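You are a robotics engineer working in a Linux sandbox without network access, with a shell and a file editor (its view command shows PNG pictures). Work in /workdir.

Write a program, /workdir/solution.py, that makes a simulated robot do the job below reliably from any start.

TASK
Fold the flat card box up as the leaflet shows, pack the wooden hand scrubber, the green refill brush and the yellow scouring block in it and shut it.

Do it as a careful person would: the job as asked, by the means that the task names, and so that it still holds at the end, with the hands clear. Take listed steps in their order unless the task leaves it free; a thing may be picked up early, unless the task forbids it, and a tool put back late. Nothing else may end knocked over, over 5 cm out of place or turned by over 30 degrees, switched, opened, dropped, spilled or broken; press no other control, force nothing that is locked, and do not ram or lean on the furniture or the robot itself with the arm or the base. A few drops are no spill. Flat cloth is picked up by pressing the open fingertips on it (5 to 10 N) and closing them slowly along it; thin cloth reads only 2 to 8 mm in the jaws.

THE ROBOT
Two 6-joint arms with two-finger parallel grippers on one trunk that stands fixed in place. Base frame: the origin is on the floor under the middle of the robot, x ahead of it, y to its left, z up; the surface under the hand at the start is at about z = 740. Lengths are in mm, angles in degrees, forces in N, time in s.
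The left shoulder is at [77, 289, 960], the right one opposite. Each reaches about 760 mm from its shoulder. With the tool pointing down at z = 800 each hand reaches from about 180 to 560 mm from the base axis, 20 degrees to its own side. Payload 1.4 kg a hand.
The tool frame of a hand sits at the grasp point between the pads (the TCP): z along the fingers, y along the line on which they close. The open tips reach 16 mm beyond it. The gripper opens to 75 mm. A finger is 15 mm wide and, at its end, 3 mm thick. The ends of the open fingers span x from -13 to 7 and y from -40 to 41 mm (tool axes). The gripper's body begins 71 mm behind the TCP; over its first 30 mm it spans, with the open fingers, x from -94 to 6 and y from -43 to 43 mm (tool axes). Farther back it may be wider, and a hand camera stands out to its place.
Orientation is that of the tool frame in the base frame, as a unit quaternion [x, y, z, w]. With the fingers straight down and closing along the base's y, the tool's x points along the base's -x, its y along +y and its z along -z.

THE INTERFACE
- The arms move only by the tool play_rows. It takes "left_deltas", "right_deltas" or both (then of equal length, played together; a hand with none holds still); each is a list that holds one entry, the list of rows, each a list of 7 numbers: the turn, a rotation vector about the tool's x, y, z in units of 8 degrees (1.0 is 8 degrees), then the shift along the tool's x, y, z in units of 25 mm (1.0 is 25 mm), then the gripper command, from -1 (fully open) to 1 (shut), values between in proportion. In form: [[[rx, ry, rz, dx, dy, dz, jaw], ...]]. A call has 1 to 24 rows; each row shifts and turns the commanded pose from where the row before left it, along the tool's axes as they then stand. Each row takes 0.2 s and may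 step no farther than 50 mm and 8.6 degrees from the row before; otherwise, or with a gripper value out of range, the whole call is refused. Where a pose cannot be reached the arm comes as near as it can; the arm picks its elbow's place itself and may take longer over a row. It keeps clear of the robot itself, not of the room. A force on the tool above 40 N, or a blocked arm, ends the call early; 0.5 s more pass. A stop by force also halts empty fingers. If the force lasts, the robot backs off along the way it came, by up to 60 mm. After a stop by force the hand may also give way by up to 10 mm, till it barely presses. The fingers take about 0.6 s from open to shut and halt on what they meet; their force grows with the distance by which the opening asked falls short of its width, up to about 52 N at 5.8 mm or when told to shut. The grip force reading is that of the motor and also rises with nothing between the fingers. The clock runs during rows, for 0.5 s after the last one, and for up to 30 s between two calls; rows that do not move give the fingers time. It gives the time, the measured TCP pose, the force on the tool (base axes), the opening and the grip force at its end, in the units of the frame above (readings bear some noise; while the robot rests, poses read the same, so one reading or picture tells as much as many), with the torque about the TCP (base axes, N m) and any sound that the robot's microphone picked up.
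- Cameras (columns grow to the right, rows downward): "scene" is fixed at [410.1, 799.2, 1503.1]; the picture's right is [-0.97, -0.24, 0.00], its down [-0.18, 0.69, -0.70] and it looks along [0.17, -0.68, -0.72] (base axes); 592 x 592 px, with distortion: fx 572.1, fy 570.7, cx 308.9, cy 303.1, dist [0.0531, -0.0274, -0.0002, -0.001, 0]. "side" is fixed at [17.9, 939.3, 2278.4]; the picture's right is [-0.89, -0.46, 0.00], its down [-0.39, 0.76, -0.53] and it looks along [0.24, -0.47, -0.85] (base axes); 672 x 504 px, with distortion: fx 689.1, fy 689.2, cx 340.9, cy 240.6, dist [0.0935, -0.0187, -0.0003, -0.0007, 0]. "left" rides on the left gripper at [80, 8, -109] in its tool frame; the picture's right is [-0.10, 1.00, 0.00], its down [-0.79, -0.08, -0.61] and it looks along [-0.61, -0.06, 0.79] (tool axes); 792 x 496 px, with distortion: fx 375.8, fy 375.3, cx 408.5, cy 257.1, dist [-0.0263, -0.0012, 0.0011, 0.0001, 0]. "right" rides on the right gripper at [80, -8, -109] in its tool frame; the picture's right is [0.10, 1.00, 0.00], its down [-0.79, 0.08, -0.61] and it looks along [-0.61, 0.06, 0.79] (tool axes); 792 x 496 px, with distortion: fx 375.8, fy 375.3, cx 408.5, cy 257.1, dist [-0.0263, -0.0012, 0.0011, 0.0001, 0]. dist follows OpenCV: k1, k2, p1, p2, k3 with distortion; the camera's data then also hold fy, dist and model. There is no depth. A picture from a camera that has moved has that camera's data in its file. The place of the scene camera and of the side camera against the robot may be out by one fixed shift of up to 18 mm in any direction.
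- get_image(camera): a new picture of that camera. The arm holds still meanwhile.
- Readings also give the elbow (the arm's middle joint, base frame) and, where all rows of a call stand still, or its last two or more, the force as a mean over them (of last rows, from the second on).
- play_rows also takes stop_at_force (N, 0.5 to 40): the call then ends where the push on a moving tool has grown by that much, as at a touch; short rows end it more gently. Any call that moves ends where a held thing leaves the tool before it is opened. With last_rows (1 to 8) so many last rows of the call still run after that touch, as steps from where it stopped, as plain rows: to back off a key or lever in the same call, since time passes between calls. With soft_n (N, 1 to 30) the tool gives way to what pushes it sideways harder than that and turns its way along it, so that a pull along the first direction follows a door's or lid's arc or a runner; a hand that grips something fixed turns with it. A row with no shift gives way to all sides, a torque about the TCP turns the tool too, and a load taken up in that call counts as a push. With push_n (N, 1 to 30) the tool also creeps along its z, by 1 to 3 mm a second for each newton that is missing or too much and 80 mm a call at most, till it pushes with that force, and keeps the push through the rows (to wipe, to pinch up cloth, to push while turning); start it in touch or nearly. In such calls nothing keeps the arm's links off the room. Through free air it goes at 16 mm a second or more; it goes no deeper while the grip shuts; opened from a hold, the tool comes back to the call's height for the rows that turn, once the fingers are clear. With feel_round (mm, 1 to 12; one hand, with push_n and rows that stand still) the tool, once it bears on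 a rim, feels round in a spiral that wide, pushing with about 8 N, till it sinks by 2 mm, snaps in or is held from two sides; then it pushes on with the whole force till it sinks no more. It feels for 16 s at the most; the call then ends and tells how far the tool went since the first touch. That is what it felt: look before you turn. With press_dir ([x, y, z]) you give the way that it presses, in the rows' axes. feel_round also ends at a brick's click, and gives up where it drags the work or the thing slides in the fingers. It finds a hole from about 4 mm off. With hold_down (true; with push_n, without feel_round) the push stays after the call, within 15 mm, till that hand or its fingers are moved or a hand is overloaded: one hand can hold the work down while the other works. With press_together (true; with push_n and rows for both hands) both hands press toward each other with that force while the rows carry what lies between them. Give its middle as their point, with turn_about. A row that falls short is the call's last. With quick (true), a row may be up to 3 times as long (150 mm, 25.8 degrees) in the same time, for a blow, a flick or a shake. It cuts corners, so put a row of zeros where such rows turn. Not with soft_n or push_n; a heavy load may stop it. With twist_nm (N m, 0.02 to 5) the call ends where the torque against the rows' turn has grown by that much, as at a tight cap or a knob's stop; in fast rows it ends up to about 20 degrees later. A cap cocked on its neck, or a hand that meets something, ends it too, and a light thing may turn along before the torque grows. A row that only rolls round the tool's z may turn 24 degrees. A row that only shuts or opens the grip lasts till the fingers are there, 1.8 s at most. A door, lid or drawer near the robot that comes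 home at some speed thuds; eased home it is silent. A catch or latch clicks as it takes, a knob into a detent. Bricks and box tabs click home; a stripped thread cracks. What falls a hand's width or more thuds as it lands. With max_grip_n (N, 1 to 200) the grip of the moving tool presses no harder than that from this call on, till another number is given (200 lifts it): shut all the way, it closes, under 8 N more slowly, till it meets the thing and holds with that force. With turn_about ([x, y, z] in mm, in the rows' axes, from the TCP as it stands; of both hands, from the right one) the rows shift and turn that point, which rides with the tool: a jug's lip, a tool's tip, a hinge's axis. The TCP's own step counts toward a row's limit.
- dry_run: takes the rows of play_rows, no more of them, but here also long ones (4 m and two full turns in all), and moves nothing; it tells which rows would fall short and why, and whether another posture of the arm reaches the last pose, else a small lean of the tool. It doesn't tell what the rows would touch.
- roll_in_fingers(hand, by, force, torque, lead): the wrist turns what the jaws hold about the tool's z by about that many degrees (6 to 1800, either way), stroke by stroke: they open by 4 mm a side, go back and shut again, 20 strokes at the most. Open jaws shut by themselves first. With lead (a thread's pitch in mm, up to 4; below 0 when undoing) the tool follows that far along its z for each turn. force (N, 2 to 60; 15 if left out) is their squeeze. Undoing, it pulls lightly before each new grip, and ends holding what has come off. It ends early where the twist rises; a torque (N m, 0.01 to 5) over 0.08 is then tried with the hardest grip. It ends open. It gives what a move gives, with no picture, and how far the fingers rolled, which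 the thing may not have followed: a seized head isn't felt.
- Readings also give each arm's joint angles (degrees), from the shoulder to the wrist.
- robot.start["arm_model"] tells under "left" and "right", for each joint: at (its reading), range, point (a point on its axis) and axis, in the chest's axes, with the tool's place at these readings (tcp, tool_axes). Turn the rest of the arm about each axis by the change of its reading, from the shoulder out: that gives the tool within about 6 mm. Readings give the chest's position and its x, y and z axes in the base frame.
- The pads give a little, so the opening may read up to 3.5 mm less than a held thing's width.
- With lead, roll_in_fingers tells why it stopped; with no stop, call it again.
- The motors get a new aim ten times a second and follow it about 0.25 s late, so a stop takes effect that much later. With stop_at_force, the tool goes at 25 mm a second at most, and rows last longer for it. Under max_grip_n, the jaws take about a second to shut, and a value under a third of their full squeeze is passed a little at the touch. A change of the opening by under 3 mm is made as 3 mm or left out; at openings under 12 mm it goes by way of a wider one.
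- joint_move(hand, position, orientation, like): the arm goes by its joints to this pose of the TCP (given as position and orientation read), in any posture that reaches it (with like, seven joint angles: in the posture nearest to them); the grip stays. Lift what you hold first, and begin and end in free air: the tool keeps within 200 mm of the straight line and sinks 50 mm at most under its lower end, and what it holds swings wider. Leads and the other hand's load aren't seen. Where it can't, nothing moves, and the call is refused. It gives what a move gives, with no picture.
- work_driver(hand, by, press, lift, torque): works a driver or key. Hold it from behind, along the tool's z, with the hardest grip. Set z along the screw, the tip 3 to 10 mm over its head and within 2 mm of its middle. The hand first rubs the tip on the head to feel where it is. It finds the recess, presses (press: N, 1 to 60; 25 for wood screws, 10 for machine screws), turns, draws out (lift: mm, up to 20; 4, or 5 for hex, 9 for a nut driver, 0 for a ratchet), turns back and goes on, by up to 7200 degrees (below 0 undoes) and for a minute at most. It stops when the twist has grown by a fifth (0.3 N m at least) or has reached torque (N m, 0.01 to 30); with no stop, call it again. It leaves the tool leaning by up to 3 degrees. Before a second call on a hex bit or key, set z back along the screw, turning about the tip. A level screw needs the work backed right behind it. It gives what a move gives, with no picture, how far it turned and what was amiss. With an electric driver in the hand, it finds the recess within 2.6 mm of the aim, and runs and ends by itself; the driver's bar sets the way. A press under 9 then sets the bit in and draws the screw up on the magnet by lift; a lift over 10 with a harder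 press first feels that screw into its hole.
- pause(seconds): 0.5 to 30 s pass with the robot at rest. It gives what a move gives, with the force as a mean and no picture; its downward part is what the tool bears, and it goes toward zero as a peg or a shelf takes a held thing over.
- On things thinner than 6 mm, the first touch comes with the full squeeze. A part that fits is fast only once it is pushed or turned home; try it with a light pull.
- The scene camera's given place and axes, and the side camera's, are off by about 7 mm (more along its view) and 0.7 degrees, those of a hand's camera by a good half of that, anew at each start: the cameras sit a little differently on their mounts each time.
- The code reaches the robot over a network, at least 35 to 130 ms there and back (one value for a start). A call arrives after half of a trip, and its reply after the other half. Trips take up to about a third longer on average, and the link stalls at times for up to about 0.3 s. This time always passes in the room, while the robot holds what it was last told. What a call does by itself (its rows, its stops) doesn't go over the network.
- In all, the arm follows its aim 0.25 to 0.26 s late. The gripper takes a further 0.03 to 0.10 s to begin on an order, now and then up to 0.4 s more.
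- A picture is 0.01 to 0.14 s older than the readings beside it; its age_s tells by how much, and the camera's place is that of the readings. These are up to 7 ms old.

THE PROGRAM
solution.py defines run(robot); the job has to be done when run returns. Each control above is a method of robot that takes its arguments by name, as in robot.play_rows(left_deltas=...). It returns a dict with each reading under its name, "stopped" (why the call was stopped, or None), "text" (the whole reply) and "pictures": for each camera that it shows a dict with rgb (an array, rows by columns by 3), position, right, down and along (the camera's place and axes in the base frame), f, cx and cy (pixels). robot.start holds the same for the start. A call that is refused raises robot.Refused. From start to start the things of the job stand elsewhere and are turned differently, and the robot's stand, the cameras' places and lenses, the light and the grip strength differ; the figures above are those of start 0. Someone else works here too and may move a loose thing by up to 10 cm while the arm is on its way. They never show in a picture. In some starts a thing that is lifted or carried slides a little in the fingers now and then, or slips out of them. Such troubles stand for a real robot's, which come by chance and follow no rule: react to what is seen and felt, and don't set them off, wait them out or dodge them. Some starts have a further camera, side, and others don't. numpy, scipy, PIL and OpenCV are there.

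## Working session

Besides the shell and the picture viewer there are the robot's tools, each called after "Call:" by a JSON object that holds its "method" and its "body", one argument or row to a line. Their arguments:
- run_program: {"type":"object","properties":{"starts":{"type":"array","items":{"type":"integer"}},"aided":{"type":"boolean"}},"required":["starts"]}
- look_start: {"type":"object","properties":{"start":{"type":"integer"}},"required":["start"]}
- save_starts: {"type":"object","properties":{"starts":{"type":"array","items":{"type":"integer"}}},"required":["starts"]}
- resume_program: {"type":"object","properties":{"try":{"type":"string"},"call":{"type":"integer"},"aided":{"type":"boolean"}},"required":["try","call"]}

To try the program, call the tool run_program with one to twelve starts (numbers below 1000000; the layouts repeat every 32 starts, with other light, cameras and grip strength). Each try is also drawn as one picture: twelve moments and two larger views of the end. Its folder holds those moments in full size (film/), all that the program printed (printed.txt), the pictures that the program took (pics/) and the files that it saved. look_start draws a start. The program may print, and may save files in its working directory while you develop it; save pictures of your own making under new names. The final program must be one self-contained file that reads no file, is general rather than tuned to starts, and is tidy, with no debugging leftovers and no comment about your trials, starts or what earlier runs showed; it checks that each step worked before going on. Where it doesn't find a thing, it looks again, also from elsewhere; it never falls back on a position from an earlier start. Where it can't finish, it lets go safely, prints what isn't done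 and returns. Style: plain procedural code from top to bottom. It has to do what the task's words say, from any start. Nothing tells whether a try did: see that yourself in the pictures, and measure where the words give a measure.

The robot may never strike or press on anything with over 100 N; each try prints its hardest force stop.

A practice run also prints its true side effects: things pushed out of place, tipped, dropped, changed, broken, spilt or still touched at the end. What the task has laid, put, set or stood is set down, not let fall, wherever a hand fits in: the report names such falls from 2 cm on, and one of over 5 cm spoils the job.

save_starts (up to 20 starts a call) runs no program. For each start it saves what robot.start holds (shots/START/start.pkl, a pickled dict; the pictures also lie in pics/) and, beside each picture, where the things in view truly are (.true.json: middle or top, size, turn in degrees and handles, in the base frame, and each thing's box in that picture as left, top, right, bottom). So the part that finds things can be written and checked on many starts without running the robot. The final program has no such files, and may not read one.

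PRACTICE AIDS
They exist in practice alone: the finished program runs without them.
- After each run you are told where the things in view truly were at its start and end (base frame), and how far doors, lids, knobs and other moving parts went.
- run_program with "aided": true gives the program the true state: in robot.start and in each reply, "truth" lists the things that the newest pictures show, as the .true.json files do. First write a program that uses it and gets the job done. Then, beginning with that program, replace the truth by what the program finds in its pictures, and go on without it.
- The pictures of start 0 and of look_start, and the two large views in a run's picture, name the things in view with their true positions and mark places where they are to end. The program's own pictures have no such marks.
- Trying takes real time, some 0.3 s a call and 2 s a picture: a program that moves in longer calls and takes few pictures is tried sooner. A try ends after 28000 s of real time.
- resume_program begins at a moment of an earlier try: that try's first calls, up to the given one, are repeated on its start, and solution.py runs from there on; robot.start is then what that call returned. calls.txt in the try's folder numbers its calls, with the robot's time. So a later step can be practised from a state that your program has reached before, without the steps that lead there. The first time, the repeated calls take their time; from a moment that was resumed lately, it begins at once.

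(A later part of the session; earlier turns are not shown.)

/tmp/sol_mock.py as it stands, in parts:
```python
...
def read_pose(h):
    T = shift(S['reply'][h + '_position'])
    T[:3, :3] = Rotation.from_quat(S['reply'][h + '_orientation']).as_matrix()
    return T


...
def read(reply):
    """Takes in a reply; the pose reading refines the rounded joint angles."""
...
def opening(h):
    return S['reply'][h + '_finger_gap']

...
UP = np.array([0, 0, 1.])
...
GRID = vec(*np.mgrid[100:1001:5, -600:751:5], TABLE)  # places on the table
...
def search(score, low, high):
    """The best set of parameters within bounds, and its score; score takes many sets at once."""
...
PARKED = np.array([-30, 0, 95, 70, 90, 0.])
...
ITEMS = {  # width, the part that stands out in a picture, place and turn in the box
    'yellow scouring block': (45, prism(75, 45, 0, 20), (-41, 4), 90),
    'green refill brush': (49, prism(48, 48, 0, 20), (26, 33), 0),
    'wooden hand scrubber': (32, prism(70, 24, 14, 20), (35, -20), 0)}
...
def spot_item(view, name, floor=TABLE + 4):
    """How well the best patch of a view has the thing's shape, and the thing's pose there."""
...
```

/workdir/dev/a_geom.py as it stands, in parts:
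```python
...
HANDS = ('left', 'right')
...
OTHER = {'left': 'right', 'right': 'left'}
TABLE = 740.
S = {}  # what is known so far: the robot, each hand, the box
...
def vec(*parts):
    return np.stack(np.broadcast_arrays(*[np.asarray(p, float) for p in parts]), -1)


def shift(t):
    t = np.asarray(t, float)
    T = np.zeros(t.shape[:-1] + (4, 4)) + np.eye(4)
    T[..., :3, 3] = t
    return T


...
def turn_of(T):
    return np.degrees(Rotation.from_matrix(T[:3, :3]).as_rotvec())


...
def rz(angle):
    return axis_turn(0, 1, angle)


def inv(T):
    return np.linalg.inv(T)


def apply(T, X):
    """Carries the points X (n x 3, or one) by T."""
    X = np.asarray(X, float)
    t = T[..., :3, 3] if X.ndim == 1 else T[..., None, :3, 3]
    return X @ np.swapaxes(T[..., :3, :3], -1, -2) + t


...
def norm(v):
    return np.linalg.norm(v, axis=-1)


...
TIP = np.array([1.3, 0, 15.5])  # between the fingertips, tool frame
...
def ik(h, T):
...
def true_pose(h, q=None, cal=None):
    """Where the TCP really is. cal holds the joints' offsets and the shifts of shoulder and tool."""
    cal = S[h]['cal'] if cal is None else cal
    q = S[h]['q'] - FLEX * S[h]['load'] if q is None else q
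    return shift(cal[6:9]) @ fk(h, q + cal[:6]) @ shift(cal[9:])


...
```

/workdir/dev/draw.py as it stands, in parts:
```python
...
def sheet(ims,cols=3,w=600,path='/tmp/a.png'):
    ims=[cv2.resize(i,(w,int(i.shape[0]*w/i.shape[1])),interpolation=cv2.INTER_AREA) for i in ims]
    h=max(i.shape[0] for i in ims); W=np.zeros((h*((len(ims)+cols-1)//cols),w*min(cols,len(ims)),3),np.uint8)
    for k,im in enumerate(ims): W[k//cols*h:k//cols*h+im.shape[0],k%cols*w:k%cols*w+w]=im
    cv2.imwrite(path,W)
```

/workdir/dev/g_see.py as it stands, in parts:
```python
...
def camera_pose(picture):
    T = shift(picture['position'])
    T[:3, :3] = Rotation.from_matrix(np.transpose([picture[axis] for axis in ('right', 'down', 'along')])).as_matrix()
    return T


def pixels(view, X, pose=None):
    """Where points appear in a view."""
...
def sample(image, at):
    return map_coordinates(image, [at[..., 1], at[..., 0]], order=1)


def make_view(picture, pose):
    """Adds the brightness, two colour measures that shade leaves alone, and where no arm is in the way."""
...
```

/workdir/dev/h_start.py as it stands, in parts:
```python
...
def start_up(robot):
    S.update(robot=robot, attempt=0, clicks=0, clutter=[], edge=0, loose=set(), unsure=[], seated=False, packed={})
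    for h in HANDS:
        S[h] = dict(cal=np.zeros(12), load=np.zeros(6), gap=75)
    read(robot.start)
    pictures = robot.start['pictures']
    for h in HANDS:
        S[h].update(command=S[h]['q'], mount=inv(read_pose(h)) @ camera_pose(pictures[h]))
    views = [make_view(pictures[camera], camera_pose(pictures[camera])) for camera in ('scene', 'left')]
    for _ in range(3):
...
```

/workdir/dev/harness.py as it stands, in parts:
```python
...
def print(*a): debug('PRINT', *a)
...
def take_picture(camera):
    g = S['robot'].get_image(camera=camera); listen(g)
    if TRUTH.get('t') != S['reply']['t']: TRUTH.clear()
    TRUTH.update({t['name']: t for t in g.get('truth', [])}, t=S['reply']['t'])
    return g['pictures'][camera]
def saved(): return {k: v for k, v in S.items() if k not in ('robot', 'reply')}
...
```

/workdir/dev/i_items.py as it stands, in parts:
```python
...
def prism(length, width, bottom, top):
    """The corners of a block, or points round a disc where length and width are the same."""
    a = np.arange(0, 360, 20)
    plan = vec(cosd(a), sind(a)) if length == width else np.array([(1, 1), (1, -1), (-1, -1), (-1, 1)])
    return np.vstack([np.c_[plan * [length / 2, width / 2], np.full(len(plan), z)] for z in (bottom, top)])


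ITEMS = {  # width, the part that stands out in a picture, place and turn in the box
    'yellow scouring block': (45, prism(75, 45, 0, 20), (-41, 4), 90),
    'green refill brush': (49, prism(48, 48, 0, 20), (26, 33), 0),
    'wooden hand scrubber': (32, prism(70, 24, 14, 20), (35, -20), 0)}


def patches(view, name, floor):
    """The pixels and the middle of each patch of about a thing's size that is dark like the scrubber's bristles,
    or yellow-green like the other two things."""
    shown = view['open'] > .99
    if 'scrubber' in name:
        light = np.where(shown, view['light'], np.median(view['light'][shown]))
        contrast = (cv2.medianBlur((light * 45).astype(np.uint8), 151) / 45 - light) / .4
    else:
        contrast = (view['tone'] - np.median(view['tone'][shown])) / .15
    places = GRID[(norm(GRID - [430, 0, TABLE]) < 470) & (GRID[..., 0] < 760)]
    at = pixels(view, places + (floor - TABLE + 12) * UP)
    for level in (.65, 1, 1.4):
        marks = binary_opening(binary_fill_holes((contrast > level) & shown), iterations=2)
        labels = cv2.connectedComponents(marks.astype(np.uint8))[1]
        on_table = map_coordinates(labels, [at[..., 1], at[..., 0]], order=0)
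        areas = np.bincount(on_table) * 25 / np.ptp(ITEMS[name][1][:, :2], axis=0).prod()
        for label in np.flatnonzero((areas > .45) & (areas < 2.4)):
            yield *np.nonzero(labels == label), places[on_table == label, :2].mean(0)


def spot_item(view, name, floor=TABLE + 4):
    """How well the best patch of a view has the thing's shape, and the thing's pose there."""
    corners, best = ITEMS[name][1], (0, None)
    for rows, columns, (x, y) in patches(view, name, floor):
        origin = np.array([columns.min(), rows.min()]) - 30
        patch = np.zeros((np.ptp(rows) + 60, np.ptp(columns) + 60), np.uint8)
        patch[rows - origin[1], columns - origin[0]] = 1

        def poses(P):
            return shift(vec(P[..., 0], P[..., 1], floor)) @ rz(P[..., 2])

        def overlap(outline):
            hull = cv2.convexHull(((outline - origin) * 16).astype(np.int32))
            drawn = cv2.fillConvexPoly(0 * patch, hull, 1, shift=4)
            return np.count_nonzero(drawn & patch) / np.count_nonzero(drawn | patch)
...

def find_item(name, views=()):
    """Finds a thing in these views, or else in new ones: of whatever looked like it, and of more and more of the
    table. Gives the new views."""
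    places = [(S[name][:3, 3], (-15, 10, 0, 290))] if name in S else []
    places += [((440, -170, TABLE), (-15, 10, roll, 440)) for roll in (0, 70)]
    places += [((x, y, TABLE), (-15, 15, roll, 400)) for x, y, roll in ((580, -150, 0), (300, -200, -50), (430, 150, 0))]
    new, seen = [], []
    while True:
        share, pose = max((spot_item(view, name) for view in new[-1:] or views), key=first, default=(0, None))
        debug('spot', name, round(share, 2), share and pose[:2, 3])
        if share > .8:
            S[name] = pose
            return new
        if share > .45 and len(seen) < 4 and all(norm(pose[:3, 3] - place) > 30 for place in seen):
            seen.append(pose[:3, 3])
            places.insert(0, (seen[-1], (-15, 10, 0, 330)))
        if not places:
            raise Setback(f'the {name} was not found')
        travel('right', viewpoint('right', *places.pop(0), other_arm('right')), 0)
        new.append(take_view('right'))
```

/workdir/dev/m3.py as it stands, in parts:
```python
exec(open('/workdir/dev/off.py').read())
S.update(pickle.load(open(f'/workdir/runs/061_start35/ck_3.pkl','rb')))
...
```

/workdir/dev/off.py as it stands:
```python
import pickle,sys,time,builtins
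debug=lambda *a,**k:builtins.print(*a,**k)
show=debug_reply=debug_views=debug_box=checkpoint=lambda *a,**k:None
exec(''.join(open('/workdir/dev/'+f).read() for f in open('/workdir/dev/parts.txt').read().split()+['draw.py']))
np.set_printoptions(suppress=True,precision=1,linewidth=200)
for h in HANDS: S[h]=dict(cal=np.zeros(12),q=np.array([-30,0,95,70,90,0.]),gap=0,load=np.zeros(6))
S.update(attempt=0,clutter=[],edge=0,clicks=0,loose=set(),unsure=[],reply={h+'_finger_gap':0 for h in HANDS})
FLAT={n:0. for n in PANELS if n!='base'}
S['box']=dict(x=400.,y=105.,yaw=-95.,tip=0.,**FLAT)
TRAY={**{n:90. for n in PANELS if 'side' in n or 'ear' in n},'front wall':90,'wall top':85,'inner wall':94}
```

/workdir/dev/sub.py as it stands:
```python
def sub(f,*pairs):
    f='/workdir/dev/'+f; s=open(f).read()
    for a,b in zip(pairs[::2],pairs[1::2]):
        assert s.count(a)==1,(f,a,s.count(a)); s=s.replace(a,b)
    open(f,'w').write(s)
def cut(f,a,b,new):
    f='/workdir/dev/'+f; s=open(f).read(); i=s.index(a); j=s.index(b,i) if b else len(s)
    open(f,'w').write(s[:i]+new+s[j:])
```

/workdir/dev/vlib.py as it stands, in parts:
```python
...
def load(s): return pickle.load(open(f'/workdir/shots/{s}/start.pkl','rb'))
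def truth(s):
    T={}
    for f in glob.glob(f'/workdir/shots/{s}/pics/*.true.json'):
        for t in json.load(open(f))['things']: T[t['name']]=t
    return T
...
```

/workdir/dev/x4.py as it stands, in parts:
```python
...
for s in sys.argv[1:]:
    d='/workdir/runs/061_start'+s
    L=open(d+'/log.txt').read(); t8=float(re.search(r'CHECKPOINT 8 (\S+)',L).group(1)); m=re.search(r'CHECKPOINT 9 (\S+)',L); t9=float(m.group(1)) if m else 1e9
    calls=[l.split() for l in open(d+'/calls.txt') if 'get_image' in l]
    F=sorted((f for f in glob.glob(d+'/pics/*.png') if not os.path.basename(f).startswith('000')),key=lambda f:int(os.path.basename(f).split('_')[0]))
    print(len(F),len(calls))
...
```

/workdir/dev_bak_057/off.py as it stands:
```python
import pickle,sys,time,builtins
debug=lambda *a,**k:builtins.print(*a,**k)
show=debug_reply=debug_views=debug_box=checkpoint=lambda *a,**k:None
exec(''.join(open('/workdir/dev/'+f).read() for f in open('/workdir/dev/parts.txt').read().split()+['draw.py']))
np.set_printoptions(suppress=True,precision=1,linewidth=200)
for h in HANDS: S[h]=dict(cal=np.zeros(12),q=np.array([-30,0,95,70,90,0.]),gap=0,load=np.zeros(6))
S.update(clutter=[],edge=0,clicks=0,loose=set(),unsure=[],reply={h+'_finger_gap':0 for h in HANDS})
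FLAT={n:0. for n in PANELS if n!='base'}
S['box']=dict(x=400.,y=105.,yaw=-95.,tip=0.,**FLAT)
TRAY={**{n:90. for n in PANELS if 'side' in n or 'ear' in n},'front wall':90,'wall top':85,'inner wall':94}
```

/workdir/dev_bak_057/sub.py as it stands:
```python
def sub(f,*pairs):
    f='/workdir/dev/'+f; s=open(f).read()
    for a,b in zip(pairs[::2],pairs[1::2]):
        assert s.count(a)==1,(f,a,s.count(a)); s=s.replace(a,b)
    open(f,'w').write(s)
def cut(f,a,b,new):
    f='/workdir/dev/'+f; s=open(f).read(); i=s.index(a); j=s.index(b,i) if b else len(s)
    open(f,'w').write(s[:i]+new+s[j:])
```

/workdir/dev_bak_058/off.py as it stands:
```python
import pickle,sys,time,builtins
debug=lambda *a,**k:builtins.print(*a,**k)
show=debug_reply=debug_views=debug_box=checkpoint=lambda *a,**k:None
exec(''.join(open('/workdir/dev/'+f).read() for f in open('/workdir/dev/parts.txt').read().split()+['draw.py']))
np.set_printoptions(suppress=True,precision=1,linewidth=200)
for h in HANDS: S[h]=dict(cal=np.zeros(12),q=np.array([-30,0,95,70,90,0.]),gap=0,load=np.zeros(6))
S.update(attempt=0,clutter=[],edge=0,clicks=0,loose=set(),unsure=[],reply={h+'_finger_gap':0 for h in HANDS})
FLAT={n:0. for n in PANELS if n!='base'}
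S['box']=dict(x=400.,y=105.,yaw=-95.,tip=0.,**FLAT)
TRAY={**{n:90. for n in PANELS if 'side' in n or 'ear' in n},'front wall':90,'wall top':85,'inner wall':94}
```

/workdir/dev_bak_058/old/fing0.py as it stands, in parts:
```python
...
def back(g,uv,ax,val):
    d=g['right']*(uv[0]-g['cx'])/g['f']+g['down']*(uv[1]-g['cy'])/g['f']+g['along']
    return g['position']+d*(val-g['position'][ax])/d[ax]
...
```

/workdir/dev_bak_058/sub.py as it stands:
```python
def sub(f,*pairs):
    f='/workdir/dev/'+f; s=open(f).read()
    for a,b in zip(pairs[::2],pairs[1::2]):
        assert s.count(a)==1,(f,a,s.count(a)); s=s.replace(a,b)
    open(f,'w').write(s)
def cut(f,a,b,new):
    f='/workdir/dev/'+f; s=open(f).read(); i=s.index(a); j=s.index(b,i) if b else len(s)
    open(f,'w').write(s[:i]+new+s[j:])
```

```bash
cd /workdir/dev; cat > pk.py <<'E'
# pk.py : the packing pictures of earlier tries as views
exec(open('/workdir/dev/off.py').read())
import glob,re,json,os
from vlib import truth
def pack_views(run):
    d='/workdir/runs/'+run; S.update(pickle.load(open(d+'/ck_8.pkl','rb')))
    L=open(d+'/log.txt').read(); t8=float(re.search(r'CHECKPOINT 8 (\S+)',L).group(1)); m=re.search(r'CHECKPOINT 9 (\S+)',L); t9=float(m.group(1)) if m else 1e9
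    calls=[l.split() for l in open(d+'/calls.txt') if 'get_image' in l]
    F=sorted((f for f in glob.glob(d+'/pics/*.png') if not os.path.basename(f).startswith('000')),key=lambda f:int(os.path.basename(f).split('_')[0]))
    F=[f for f,l in zip(F[::-1],calls[::-1]) if t8<float(l[1])<t9][::-1]
    for f in F:
        h=f.split('_')[-1][:-4]
        if h not in HANDS: continue
        pic=json.load(open(f[:-3]+'json')); pic['rgb']=cv2.imread(f)[...,::-1].copy()
        p0=json.load(open(d+'/pics/000_%s.json'%h)); st=START(d)
        nominal=NOM[h]
        T=camera_pose(pic)@inv(nominal); S[h]['q']=ik(h,T); S[h]['load']=np.zeros(6); S[OTHER[h]]['q']=PARKED
        tip=apply(true_pose(h),TIP)
        S['reply']={k+'_finger_gap':75 if tip[2]<830 else 0 for k in HANDS}
        yield os.path.basename(f),dict(make_view(pic,true_pose(h)@S[h]['mount']),hand=h,tip=tip)
def START(d): return None
st=pickle.load(open('/workdir/shots/0/start.pkl','rb')); S['reply']=st
NOM={h:inv(read_pose(h))@camera_pose(st['pictures'][h]) for h in HANDS}
def item_overlay(v,name,pose,txt=''):
    im=(255*(v['rgb'][...,::-1]/255.)**.75).astype(np.uint8); im[v['open']<.5]//=2; im=np.ascontiguousarray(im)
    if pose is not None:
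        hull=cv2.convexHull((pixels(v,apply(pose,ITEMS[name][1]))*8).astype(np.int32)); cv2.polylines(im,[hull],True,(0,0,255),1,cv2.LINE_AA,3)
    cv2.putText(im,txt,(5,25),0,.8,(0,255,255),2); return im
E
cat > t10.py <<'E'
exec(open('/workdir/dev/pk.py').read())
ims=[]
for s in (41,28,40,32,37,16):
    T=truth(s%32); c=np.array(T['wooden hand scrubber']['centre'])
    for f,v in pack_views('061_start%d'%s):
        if v['tip'][2]<815 and norm(v['tip'][:2]-c[:2])<45:
            sh,pose=spot_item(v,'wooden hand scrubber'); print(s,f,round(sh,2),pose[:2,3]-c[:2],v['tip'])
            ims.append(item_overlay(v,'wooden hand scrubber',pose,'%d %s %.2f'%(s,f,sh))); break
sheet(ims,3,600)
E
python3 t10.py
```

```text
41 997_right.png 0.72 [20.  -2.4] [487.3 -82.3 797.4]
28 943_right.png 0.71 [-1.7  1.5] [484.7 -70.9 799.6]
40 1073_right.png 0.67 [4.  7.1] [ 510.9 -169.3  794.9]
32 1057_right.png 0.95 [-10.8   2.6] [ 341.  -209.9  797.3]
37 1009_right.png 0.6 [-5.7 -9.4] [ 633.7 -188.7  795.1]
16 1008_right.png 0.72 [-3.   1.4] [ 530.6 -234.   797.8]
```

View /tmp/a.png

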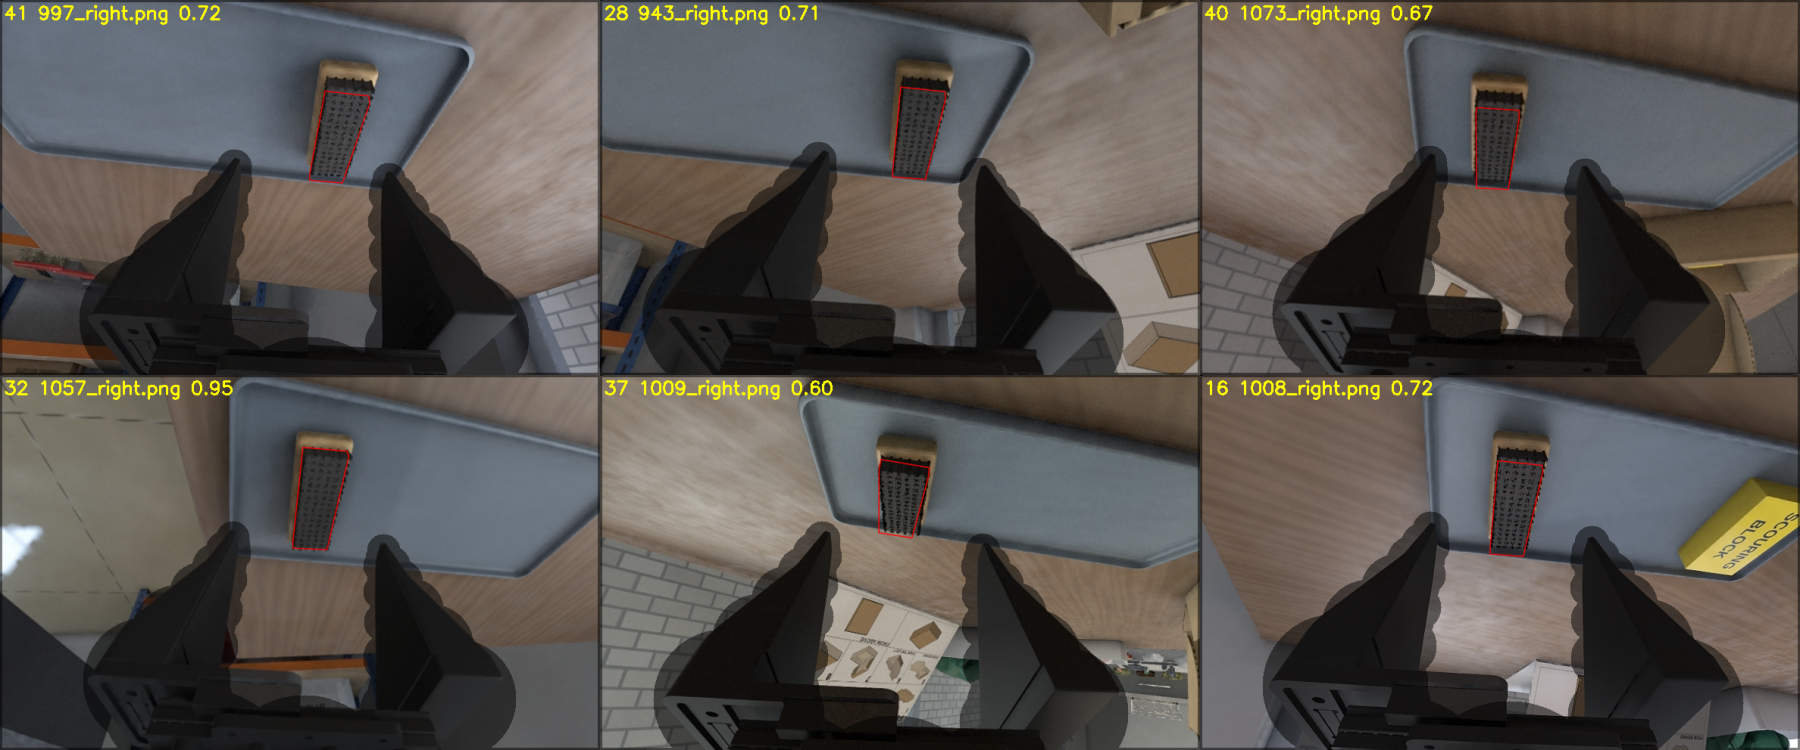

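```bash
cd /workdir/dev; cat > t11.py <<'E'
exec(open('/workdir/dev/pk.py').read())
ims=[]
for s,pick in ((16,(19,21,23,25)),(37,(16,17,20,21,26))):
    for i,(f,v) in enumerate(pack_views('061_start%d'%s)):
        if i in pick: ims.append(item_overlay(v,'wooden hand scrubber',None,'%d %s'%(s,f)))
        if i>max(pick): break
sheet(ims,3,600)
E
python3 t11.py
```

```text
(no output)
```

View /tmp/a.png

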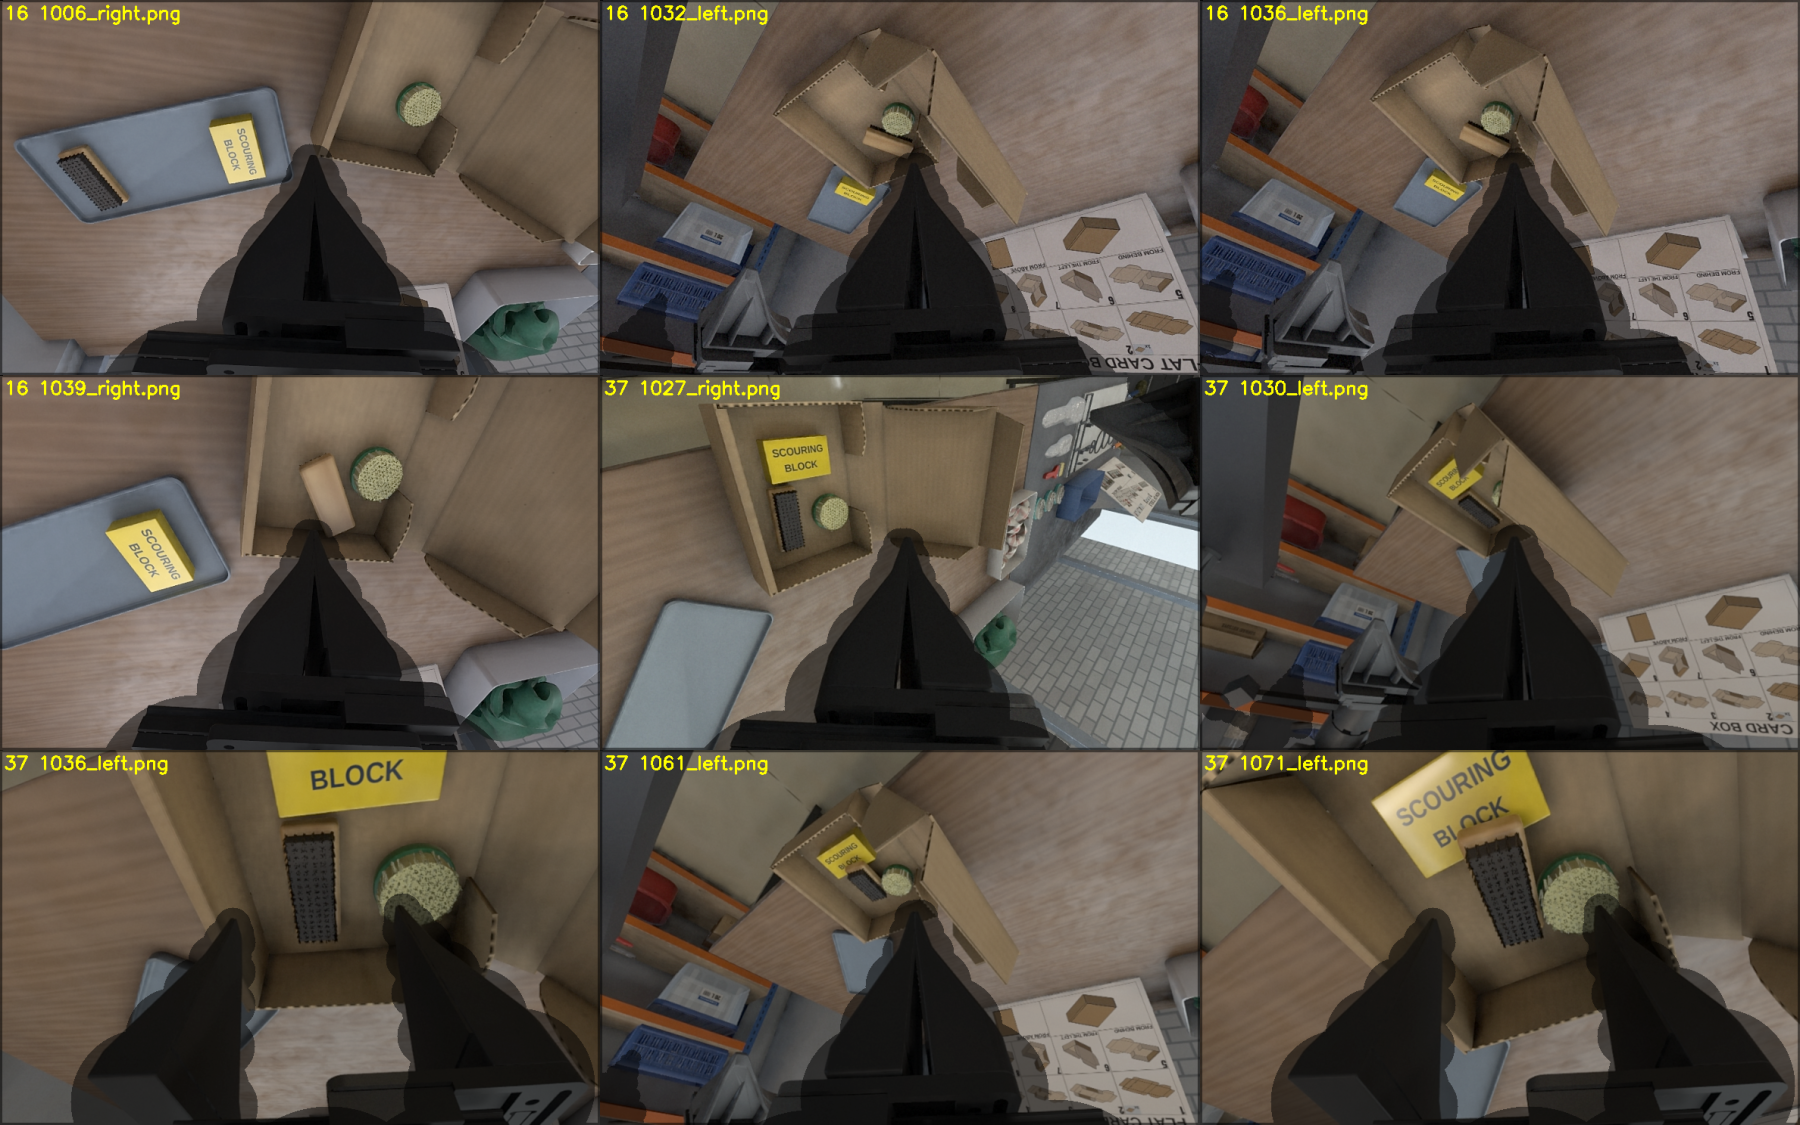

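```bash
cd /workdir; cp -r dev dev_bak_061
cd dev; cat > ed.py <<'E'
from sub import *
cut('i_items.py','ITEMS = {','def find_item','''ITEMS = {  # width, the part that stands out in a picture, place and turn in the box
    'yellow scouring block': (45, prism(75, 45, 0, 20), (-41, 4), 90),
    'green refill brush': (49, prism(48, 48, 0, 20), (26, 33), 0),
    'wooden hand scrubber': (32, prism(70, 24, 14, 20), (35, -20), 0)}


def looks(view, name):
    """How far each pixel stands out as a thing does, and the shape of that part of it. Two things are yellow-green;
    the scrubber shows its dark bristles, or after a fall perhaps its pale back."""
    shown = view['open'] > .99

    def lighter(image):
        image = np.where(shown, image, np.median(image[shown]))
        return image - cv2.medianBlur((image * 45).astype(np.uint8), 151) / 45

    if 'scrubber' not in name:
        yield (view['tone'] - np.median(view['tone'][shown])) / .15 * shown, ITEMS[name][1]
    else:
        yield -lighter(view['light']) / .4 * shown, ITEMS[name][1]
        if name in S['fallen']:
            yield lighter(view['light'] + view['warm']) / .2 * shown, prism(79, 31, 8, 19)


def patches(view, name, within):
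    """The shape looked for, and the pixels and the middle of each patch of about that size."""
    places = GRID[(norm(GRID - [430, 0, TABLE]) < 470) & (GRID[..., 0] < 760)]
    at = pixels(view, places + 16 * UP)
    thin = cv2.getStructuringElement(cv2.MORPH_ELLIPSE, [2 * int(view['f'] * 3 / (view['pose'][2, 3] - TABLE) + 1) + 1] * 2)
    for contrast, corners in looks(view, name):
        for level in (.65, 1, 1.4):
            marks = cv2.morphologyEx(binary_fill_holes(contrast > level).astype(np.uint8), cv2.MORPH_OPEN, thin)
            labels = cv2.connectedComponents(marks)[1]
            on_table = map_coordinates(labels, [at[..., 1], at[..., 0]], order=0)
            areas = np.bincount(on_table) * 25 / np.ptp(corners[:, :2], axis=0).prod()
            for label in np.flatnonzero((areas > .45) & (areas < 2.4)):
                middle = places[on_table == label].mean(0)
                if within is None or norm(middle - S[name][:3, 3]) < within:
                    yield corners, *np.nonzero(labels == label), middle


def spot_item(view, name, within=None):
    """How well the best patch of a view, or of those within this distance of where the thing was, has the thing's
    shape, and the thing's pose there."""
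    best = 0, None
    for corners, rows, columns, (x, y, _) in patches(view, name, within):
        origin = np.array([columns.min(), rows.min()]) - 30
        patch = np.zeros((np.ptp(rows) + 60, np.ptp(columns) + 60), np.uint8)
        patch[rows - origin[1], columns - origin[0]] = 1

        def poses(P):
            return shift(vec(P[..., 0], P[..., 1], TABLE + 4)) @ rz(P[..., 2])

        def overlap(outline):
            hull = cv2.convexHull(((outline - origin) * 16).astype(np.int32))
            drawn = cv2.fillConvexPoly(0 * patch, hull, 1, shift=4)
            return np.count_nonzero(drawn & patch) / np.count_nonzero(drawn | patch)

        P, share = search(lambda P: np.array([overlap(outline) for outline in pixels(view, apply(poses(P), corners))]),
                          (x - 8, y - 8, -100), (x + 8, y + 8, 100))
        whole = sample(view['open'], pixels(view, apply(poses(P), corners * 1.1))).min() > .99
        best = max(best, (share if whole else min(share, .75), poses(P)), key=first)
    return best


''')
E
python3 ed.py; sed -i "s/packed={})/packed={}, fallen=set())/" h_start.py; sed -i "s/    L=open(d+'\/log.txt').read(); t8/    S.setdefault('fallen',set()); L=open(d+'\/log.txt').read(); t8/" pk.py; python3 t10.py
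cat > t12.py <<'E'
exec(open('/workdir/dev/pk.py').read())
ims=[]; name='wooden hand scrubber'
for i,(f,v) in enumerate(pack_views('061_start16')):
    S['fallen']={name}
    if 20<=i<44:
        sh,pose=spot_item(v,name); print(f,round(sh,2),pose is not None and (pose[:2,3],turn_of(pose)[2].round()))
        if sh>.72 and len(ims)<6: ims.append(item_overlay(v,name,pose,'%s %.2f'%(f,sh)))
sheet(ims,3,600)
E
python3 t12.py
```

```text
41 997_right.png 0.91 [17.7  4.9] [487.3 -82.3 797.4]
28 943_right.png 0.91 [-6.8  5.7] [484.7 -70.9 799.6]
40 1073_right.png 0.9 [ 0.2 -0.7] [ 510.9 -169.3  794.9]
32 1057_right.png 0.95 [-10.8   2.2] [ 341.  -209.9  797.3]
37 1009_right.png 0.94 [ -9.9 -11.5] [ 633.7 -188.7  795.1]
16 1008_right.png 0.91 [-9.5 -1. ] [ 530.6 -234.   797.8]
1008_right.png 0.91 (array([ 538.5, -229. ]), np.float64(21.0))
1032_left.png 0.93 (array([494.8, -71.7]), np.float64(16.0))
1033_right.png 0.82 (array([446., 105.]), np.float64(26.0))
1036_left.png 0.92 (array([499.3, -67.5]), np.float64(18.0))
1037_right.png 0.8 (array([442.3, 107.5]), np.float64(29.0))
1039_right.png 0.77 (array([498.1, -65.3]), np.float64(21.0))
1041_right.png 0.79 (array([445.2, 103.2]), np.float64(27.0))
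1043_right.png 0.74 (array([609. , -74.3]), np.float64(-24.0))
1045_right.png 0.81 (array([500. , -65.4]), np.float64(18.0))
1047_right.png 0.74 (array([579.9, 330.1]), np.float64(-97.0))
1049_right.png 0.73 (array([491.4, -64.8]), np.float64(6.0))
1051_right.png 0.75 (array([353.9, -67.2]), np.float64(51.0))
1053_right.png 0.75 (array([494.2, -65.4]), np.float64(6.0))
1055_right.png 0.75 (array([583.9, -34.5]), np.float64(33.0))
1057_right.png 0.77 (array([441.9, 106.6]), np.float64(28.0))
1062_left.png 0.91 (array([500. , -69.7]), np.float64(17.0))
1063_right.png 0.81 (array([443.9, 105. ]), np.float64(27.0))
1066_left.png 0.91 (array([496.8, -67.9]), np.float64(19.0))
1067_right.png 0.82 (array([443.8, 105.7]), np.float64(26.0))
1069_right.png 0.76 (array([496.8, -65.8]), np.float64(23.0))
1071_right.png 0.75 (array([445.6, 106.3]), np.float64(28.0))
1073_right.png 0.75 (array([604.5, -94.1]), np.float64(-33.0))
1075_right.png 0.8 (array([498.6, -64.4]), np.float64(20.0))
1077_right.png 0.78 (array([ 497.7, -232.4]), np.float64(-70.0))
```

View /tmp/a.png

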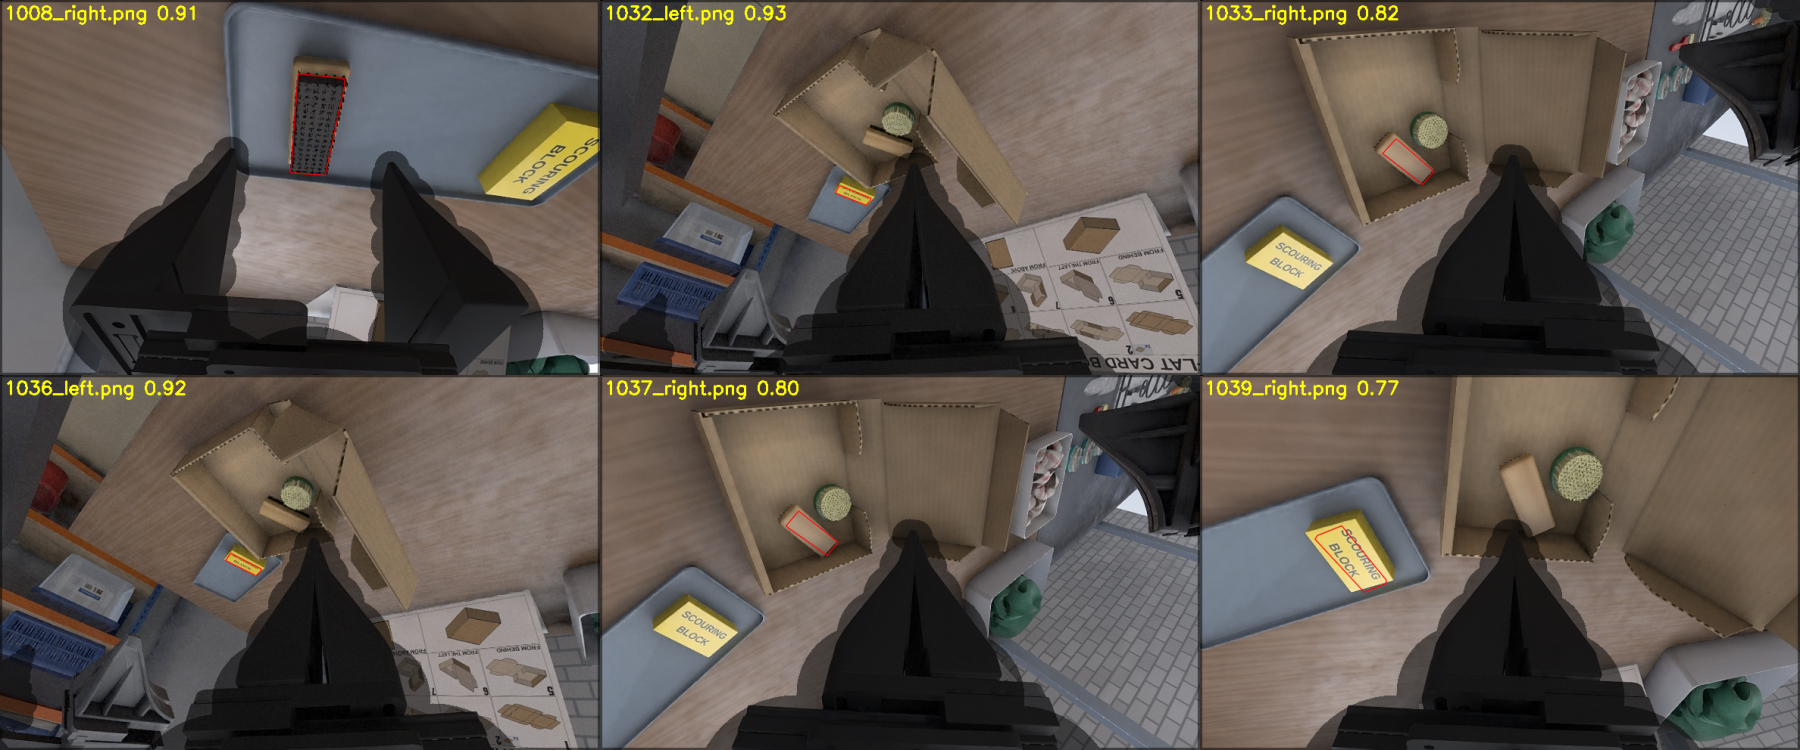

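```bash
cd /workdir/dev; cat > ed.py <<'E'
from sub import *
sub('i_items.py','''    if 'scrubber' not in name:
        yield (view['tone'] - np.median(view['tone'][shown])) / .15 * shown, ITEMS[name][1]
''','''    green = (view['tone'] - np.median(view['tone'][shown])) / .15 * shown
    if 'scrubber' not in name:
        yield green, ITEMS[name][1]
''',"/ .2 * shown, prism(79, 31, 8, 19)","/ .2 * shown * (green < .65), prism(77, 29, 16, 19)")
E
python3 ed.py; sed -i "s/item_overlay(v,name,pose,'%s %.2f'%(f,sh))/item_overlay(v,name,pose,'%s %.2f'%(f,sh))/" t12.py; python3 t12.py
```

```text
1008_right.png 0.91 (array([ 538.5, -229. ]), np.float64(21.0))
1032_left.png 0.74 (array([ 538.7, -427.9]), np.float64(-72.0))
1033_right.png 0.88 (array([442. , 102.6]), np.float64(26.0))
1036_left.png 0.74 (array([444., 183.]), np.float64(-11.0))
1037_right.png 0.87 (array([438.8, 104.6]), np.float64(26.0))
1039_right.png 0.75 (array([356.7, 101.7]), np.float64(94.0))
1041_right.png 0.78 (array([442. , 101.1]), np.float64(30.0))
1043_right.png 0.78 (array([438.5, 103.2]), np.float64(26.0))
1045_right.png 0.75 (array([439.5, 104. ]), np.float64(25.0))
1047_right.png 0.7 (array([579.4, 325.9]), np.float64(-100.0))
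1049_right.png 0.59 (array([ 207.1, -181.9]), np.float64(-89.0))
1051_right.png 0.82 (array([430.6,  96.5]), np.float64(27.0))
1053_right.png 0.7 (array([457. ,   8.5]), np.float64(96.0))
1055_right.png 0.75 (array([307.2, 110.6]), np.float64(-100.0))
1057_right.png 0.84 (array([438.7, 104.1]), np.float64(27.0))
1062_left.png 0.85 (array([ 163.9, -183.6]), np.float64(-89.0))
1063_right.png 0.88 (array([441.8, 102.9]), np.float64(26.0))
1066_left.png 0.82 (array([ 162. , -196.6]), np.float64(94.0))
1067_right.png 0.89 (array([439.7, 104.3]), np.float64(26.0))
1069_right.png 0.75 (array([351.8, 103.1]), np.float64(-87.0))
1071_right.png 0.58 (array([485.8, 155.5]), np.float64(75.0))
1073_right.png 0.79 (array([438.3, 102.7]), np.float64(27.0))
1075_right.png 0.91 (array([439.5, 104.6]), np.float64(25.0))
1077_right.png 0.75 (array([ 495.4, -234.2]), np.float64(-71.0))
```

```bash
cd /workdir/runs; cat 061_start*/log.txt | grep -E "^    (table|holds) " | sed -E 's/.*(table|holds).* tip \[ *([-0-9.]+) +([-0-9.]+) +([-0-9.]+) *\].*/\1 \4/' | python3 -c "
import sys,numpy as np
D={}
for l in sys.stdin:
    a=l.split()
    try: D.setdefault(a[0],[]).append(float(a[1]))
    except: pass
for k,v in D.items(): print(k,len(v),np.percentile(v,[0,5,25,50,75,95,100]))"
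```

```text
holds 131 [-0.6   1.55  3.9   5.5   7.3   9.45 11.1 ]
table 106 [-2.    -1.4   -0.575  0.45   1.5    3.9    6.8  ]
```

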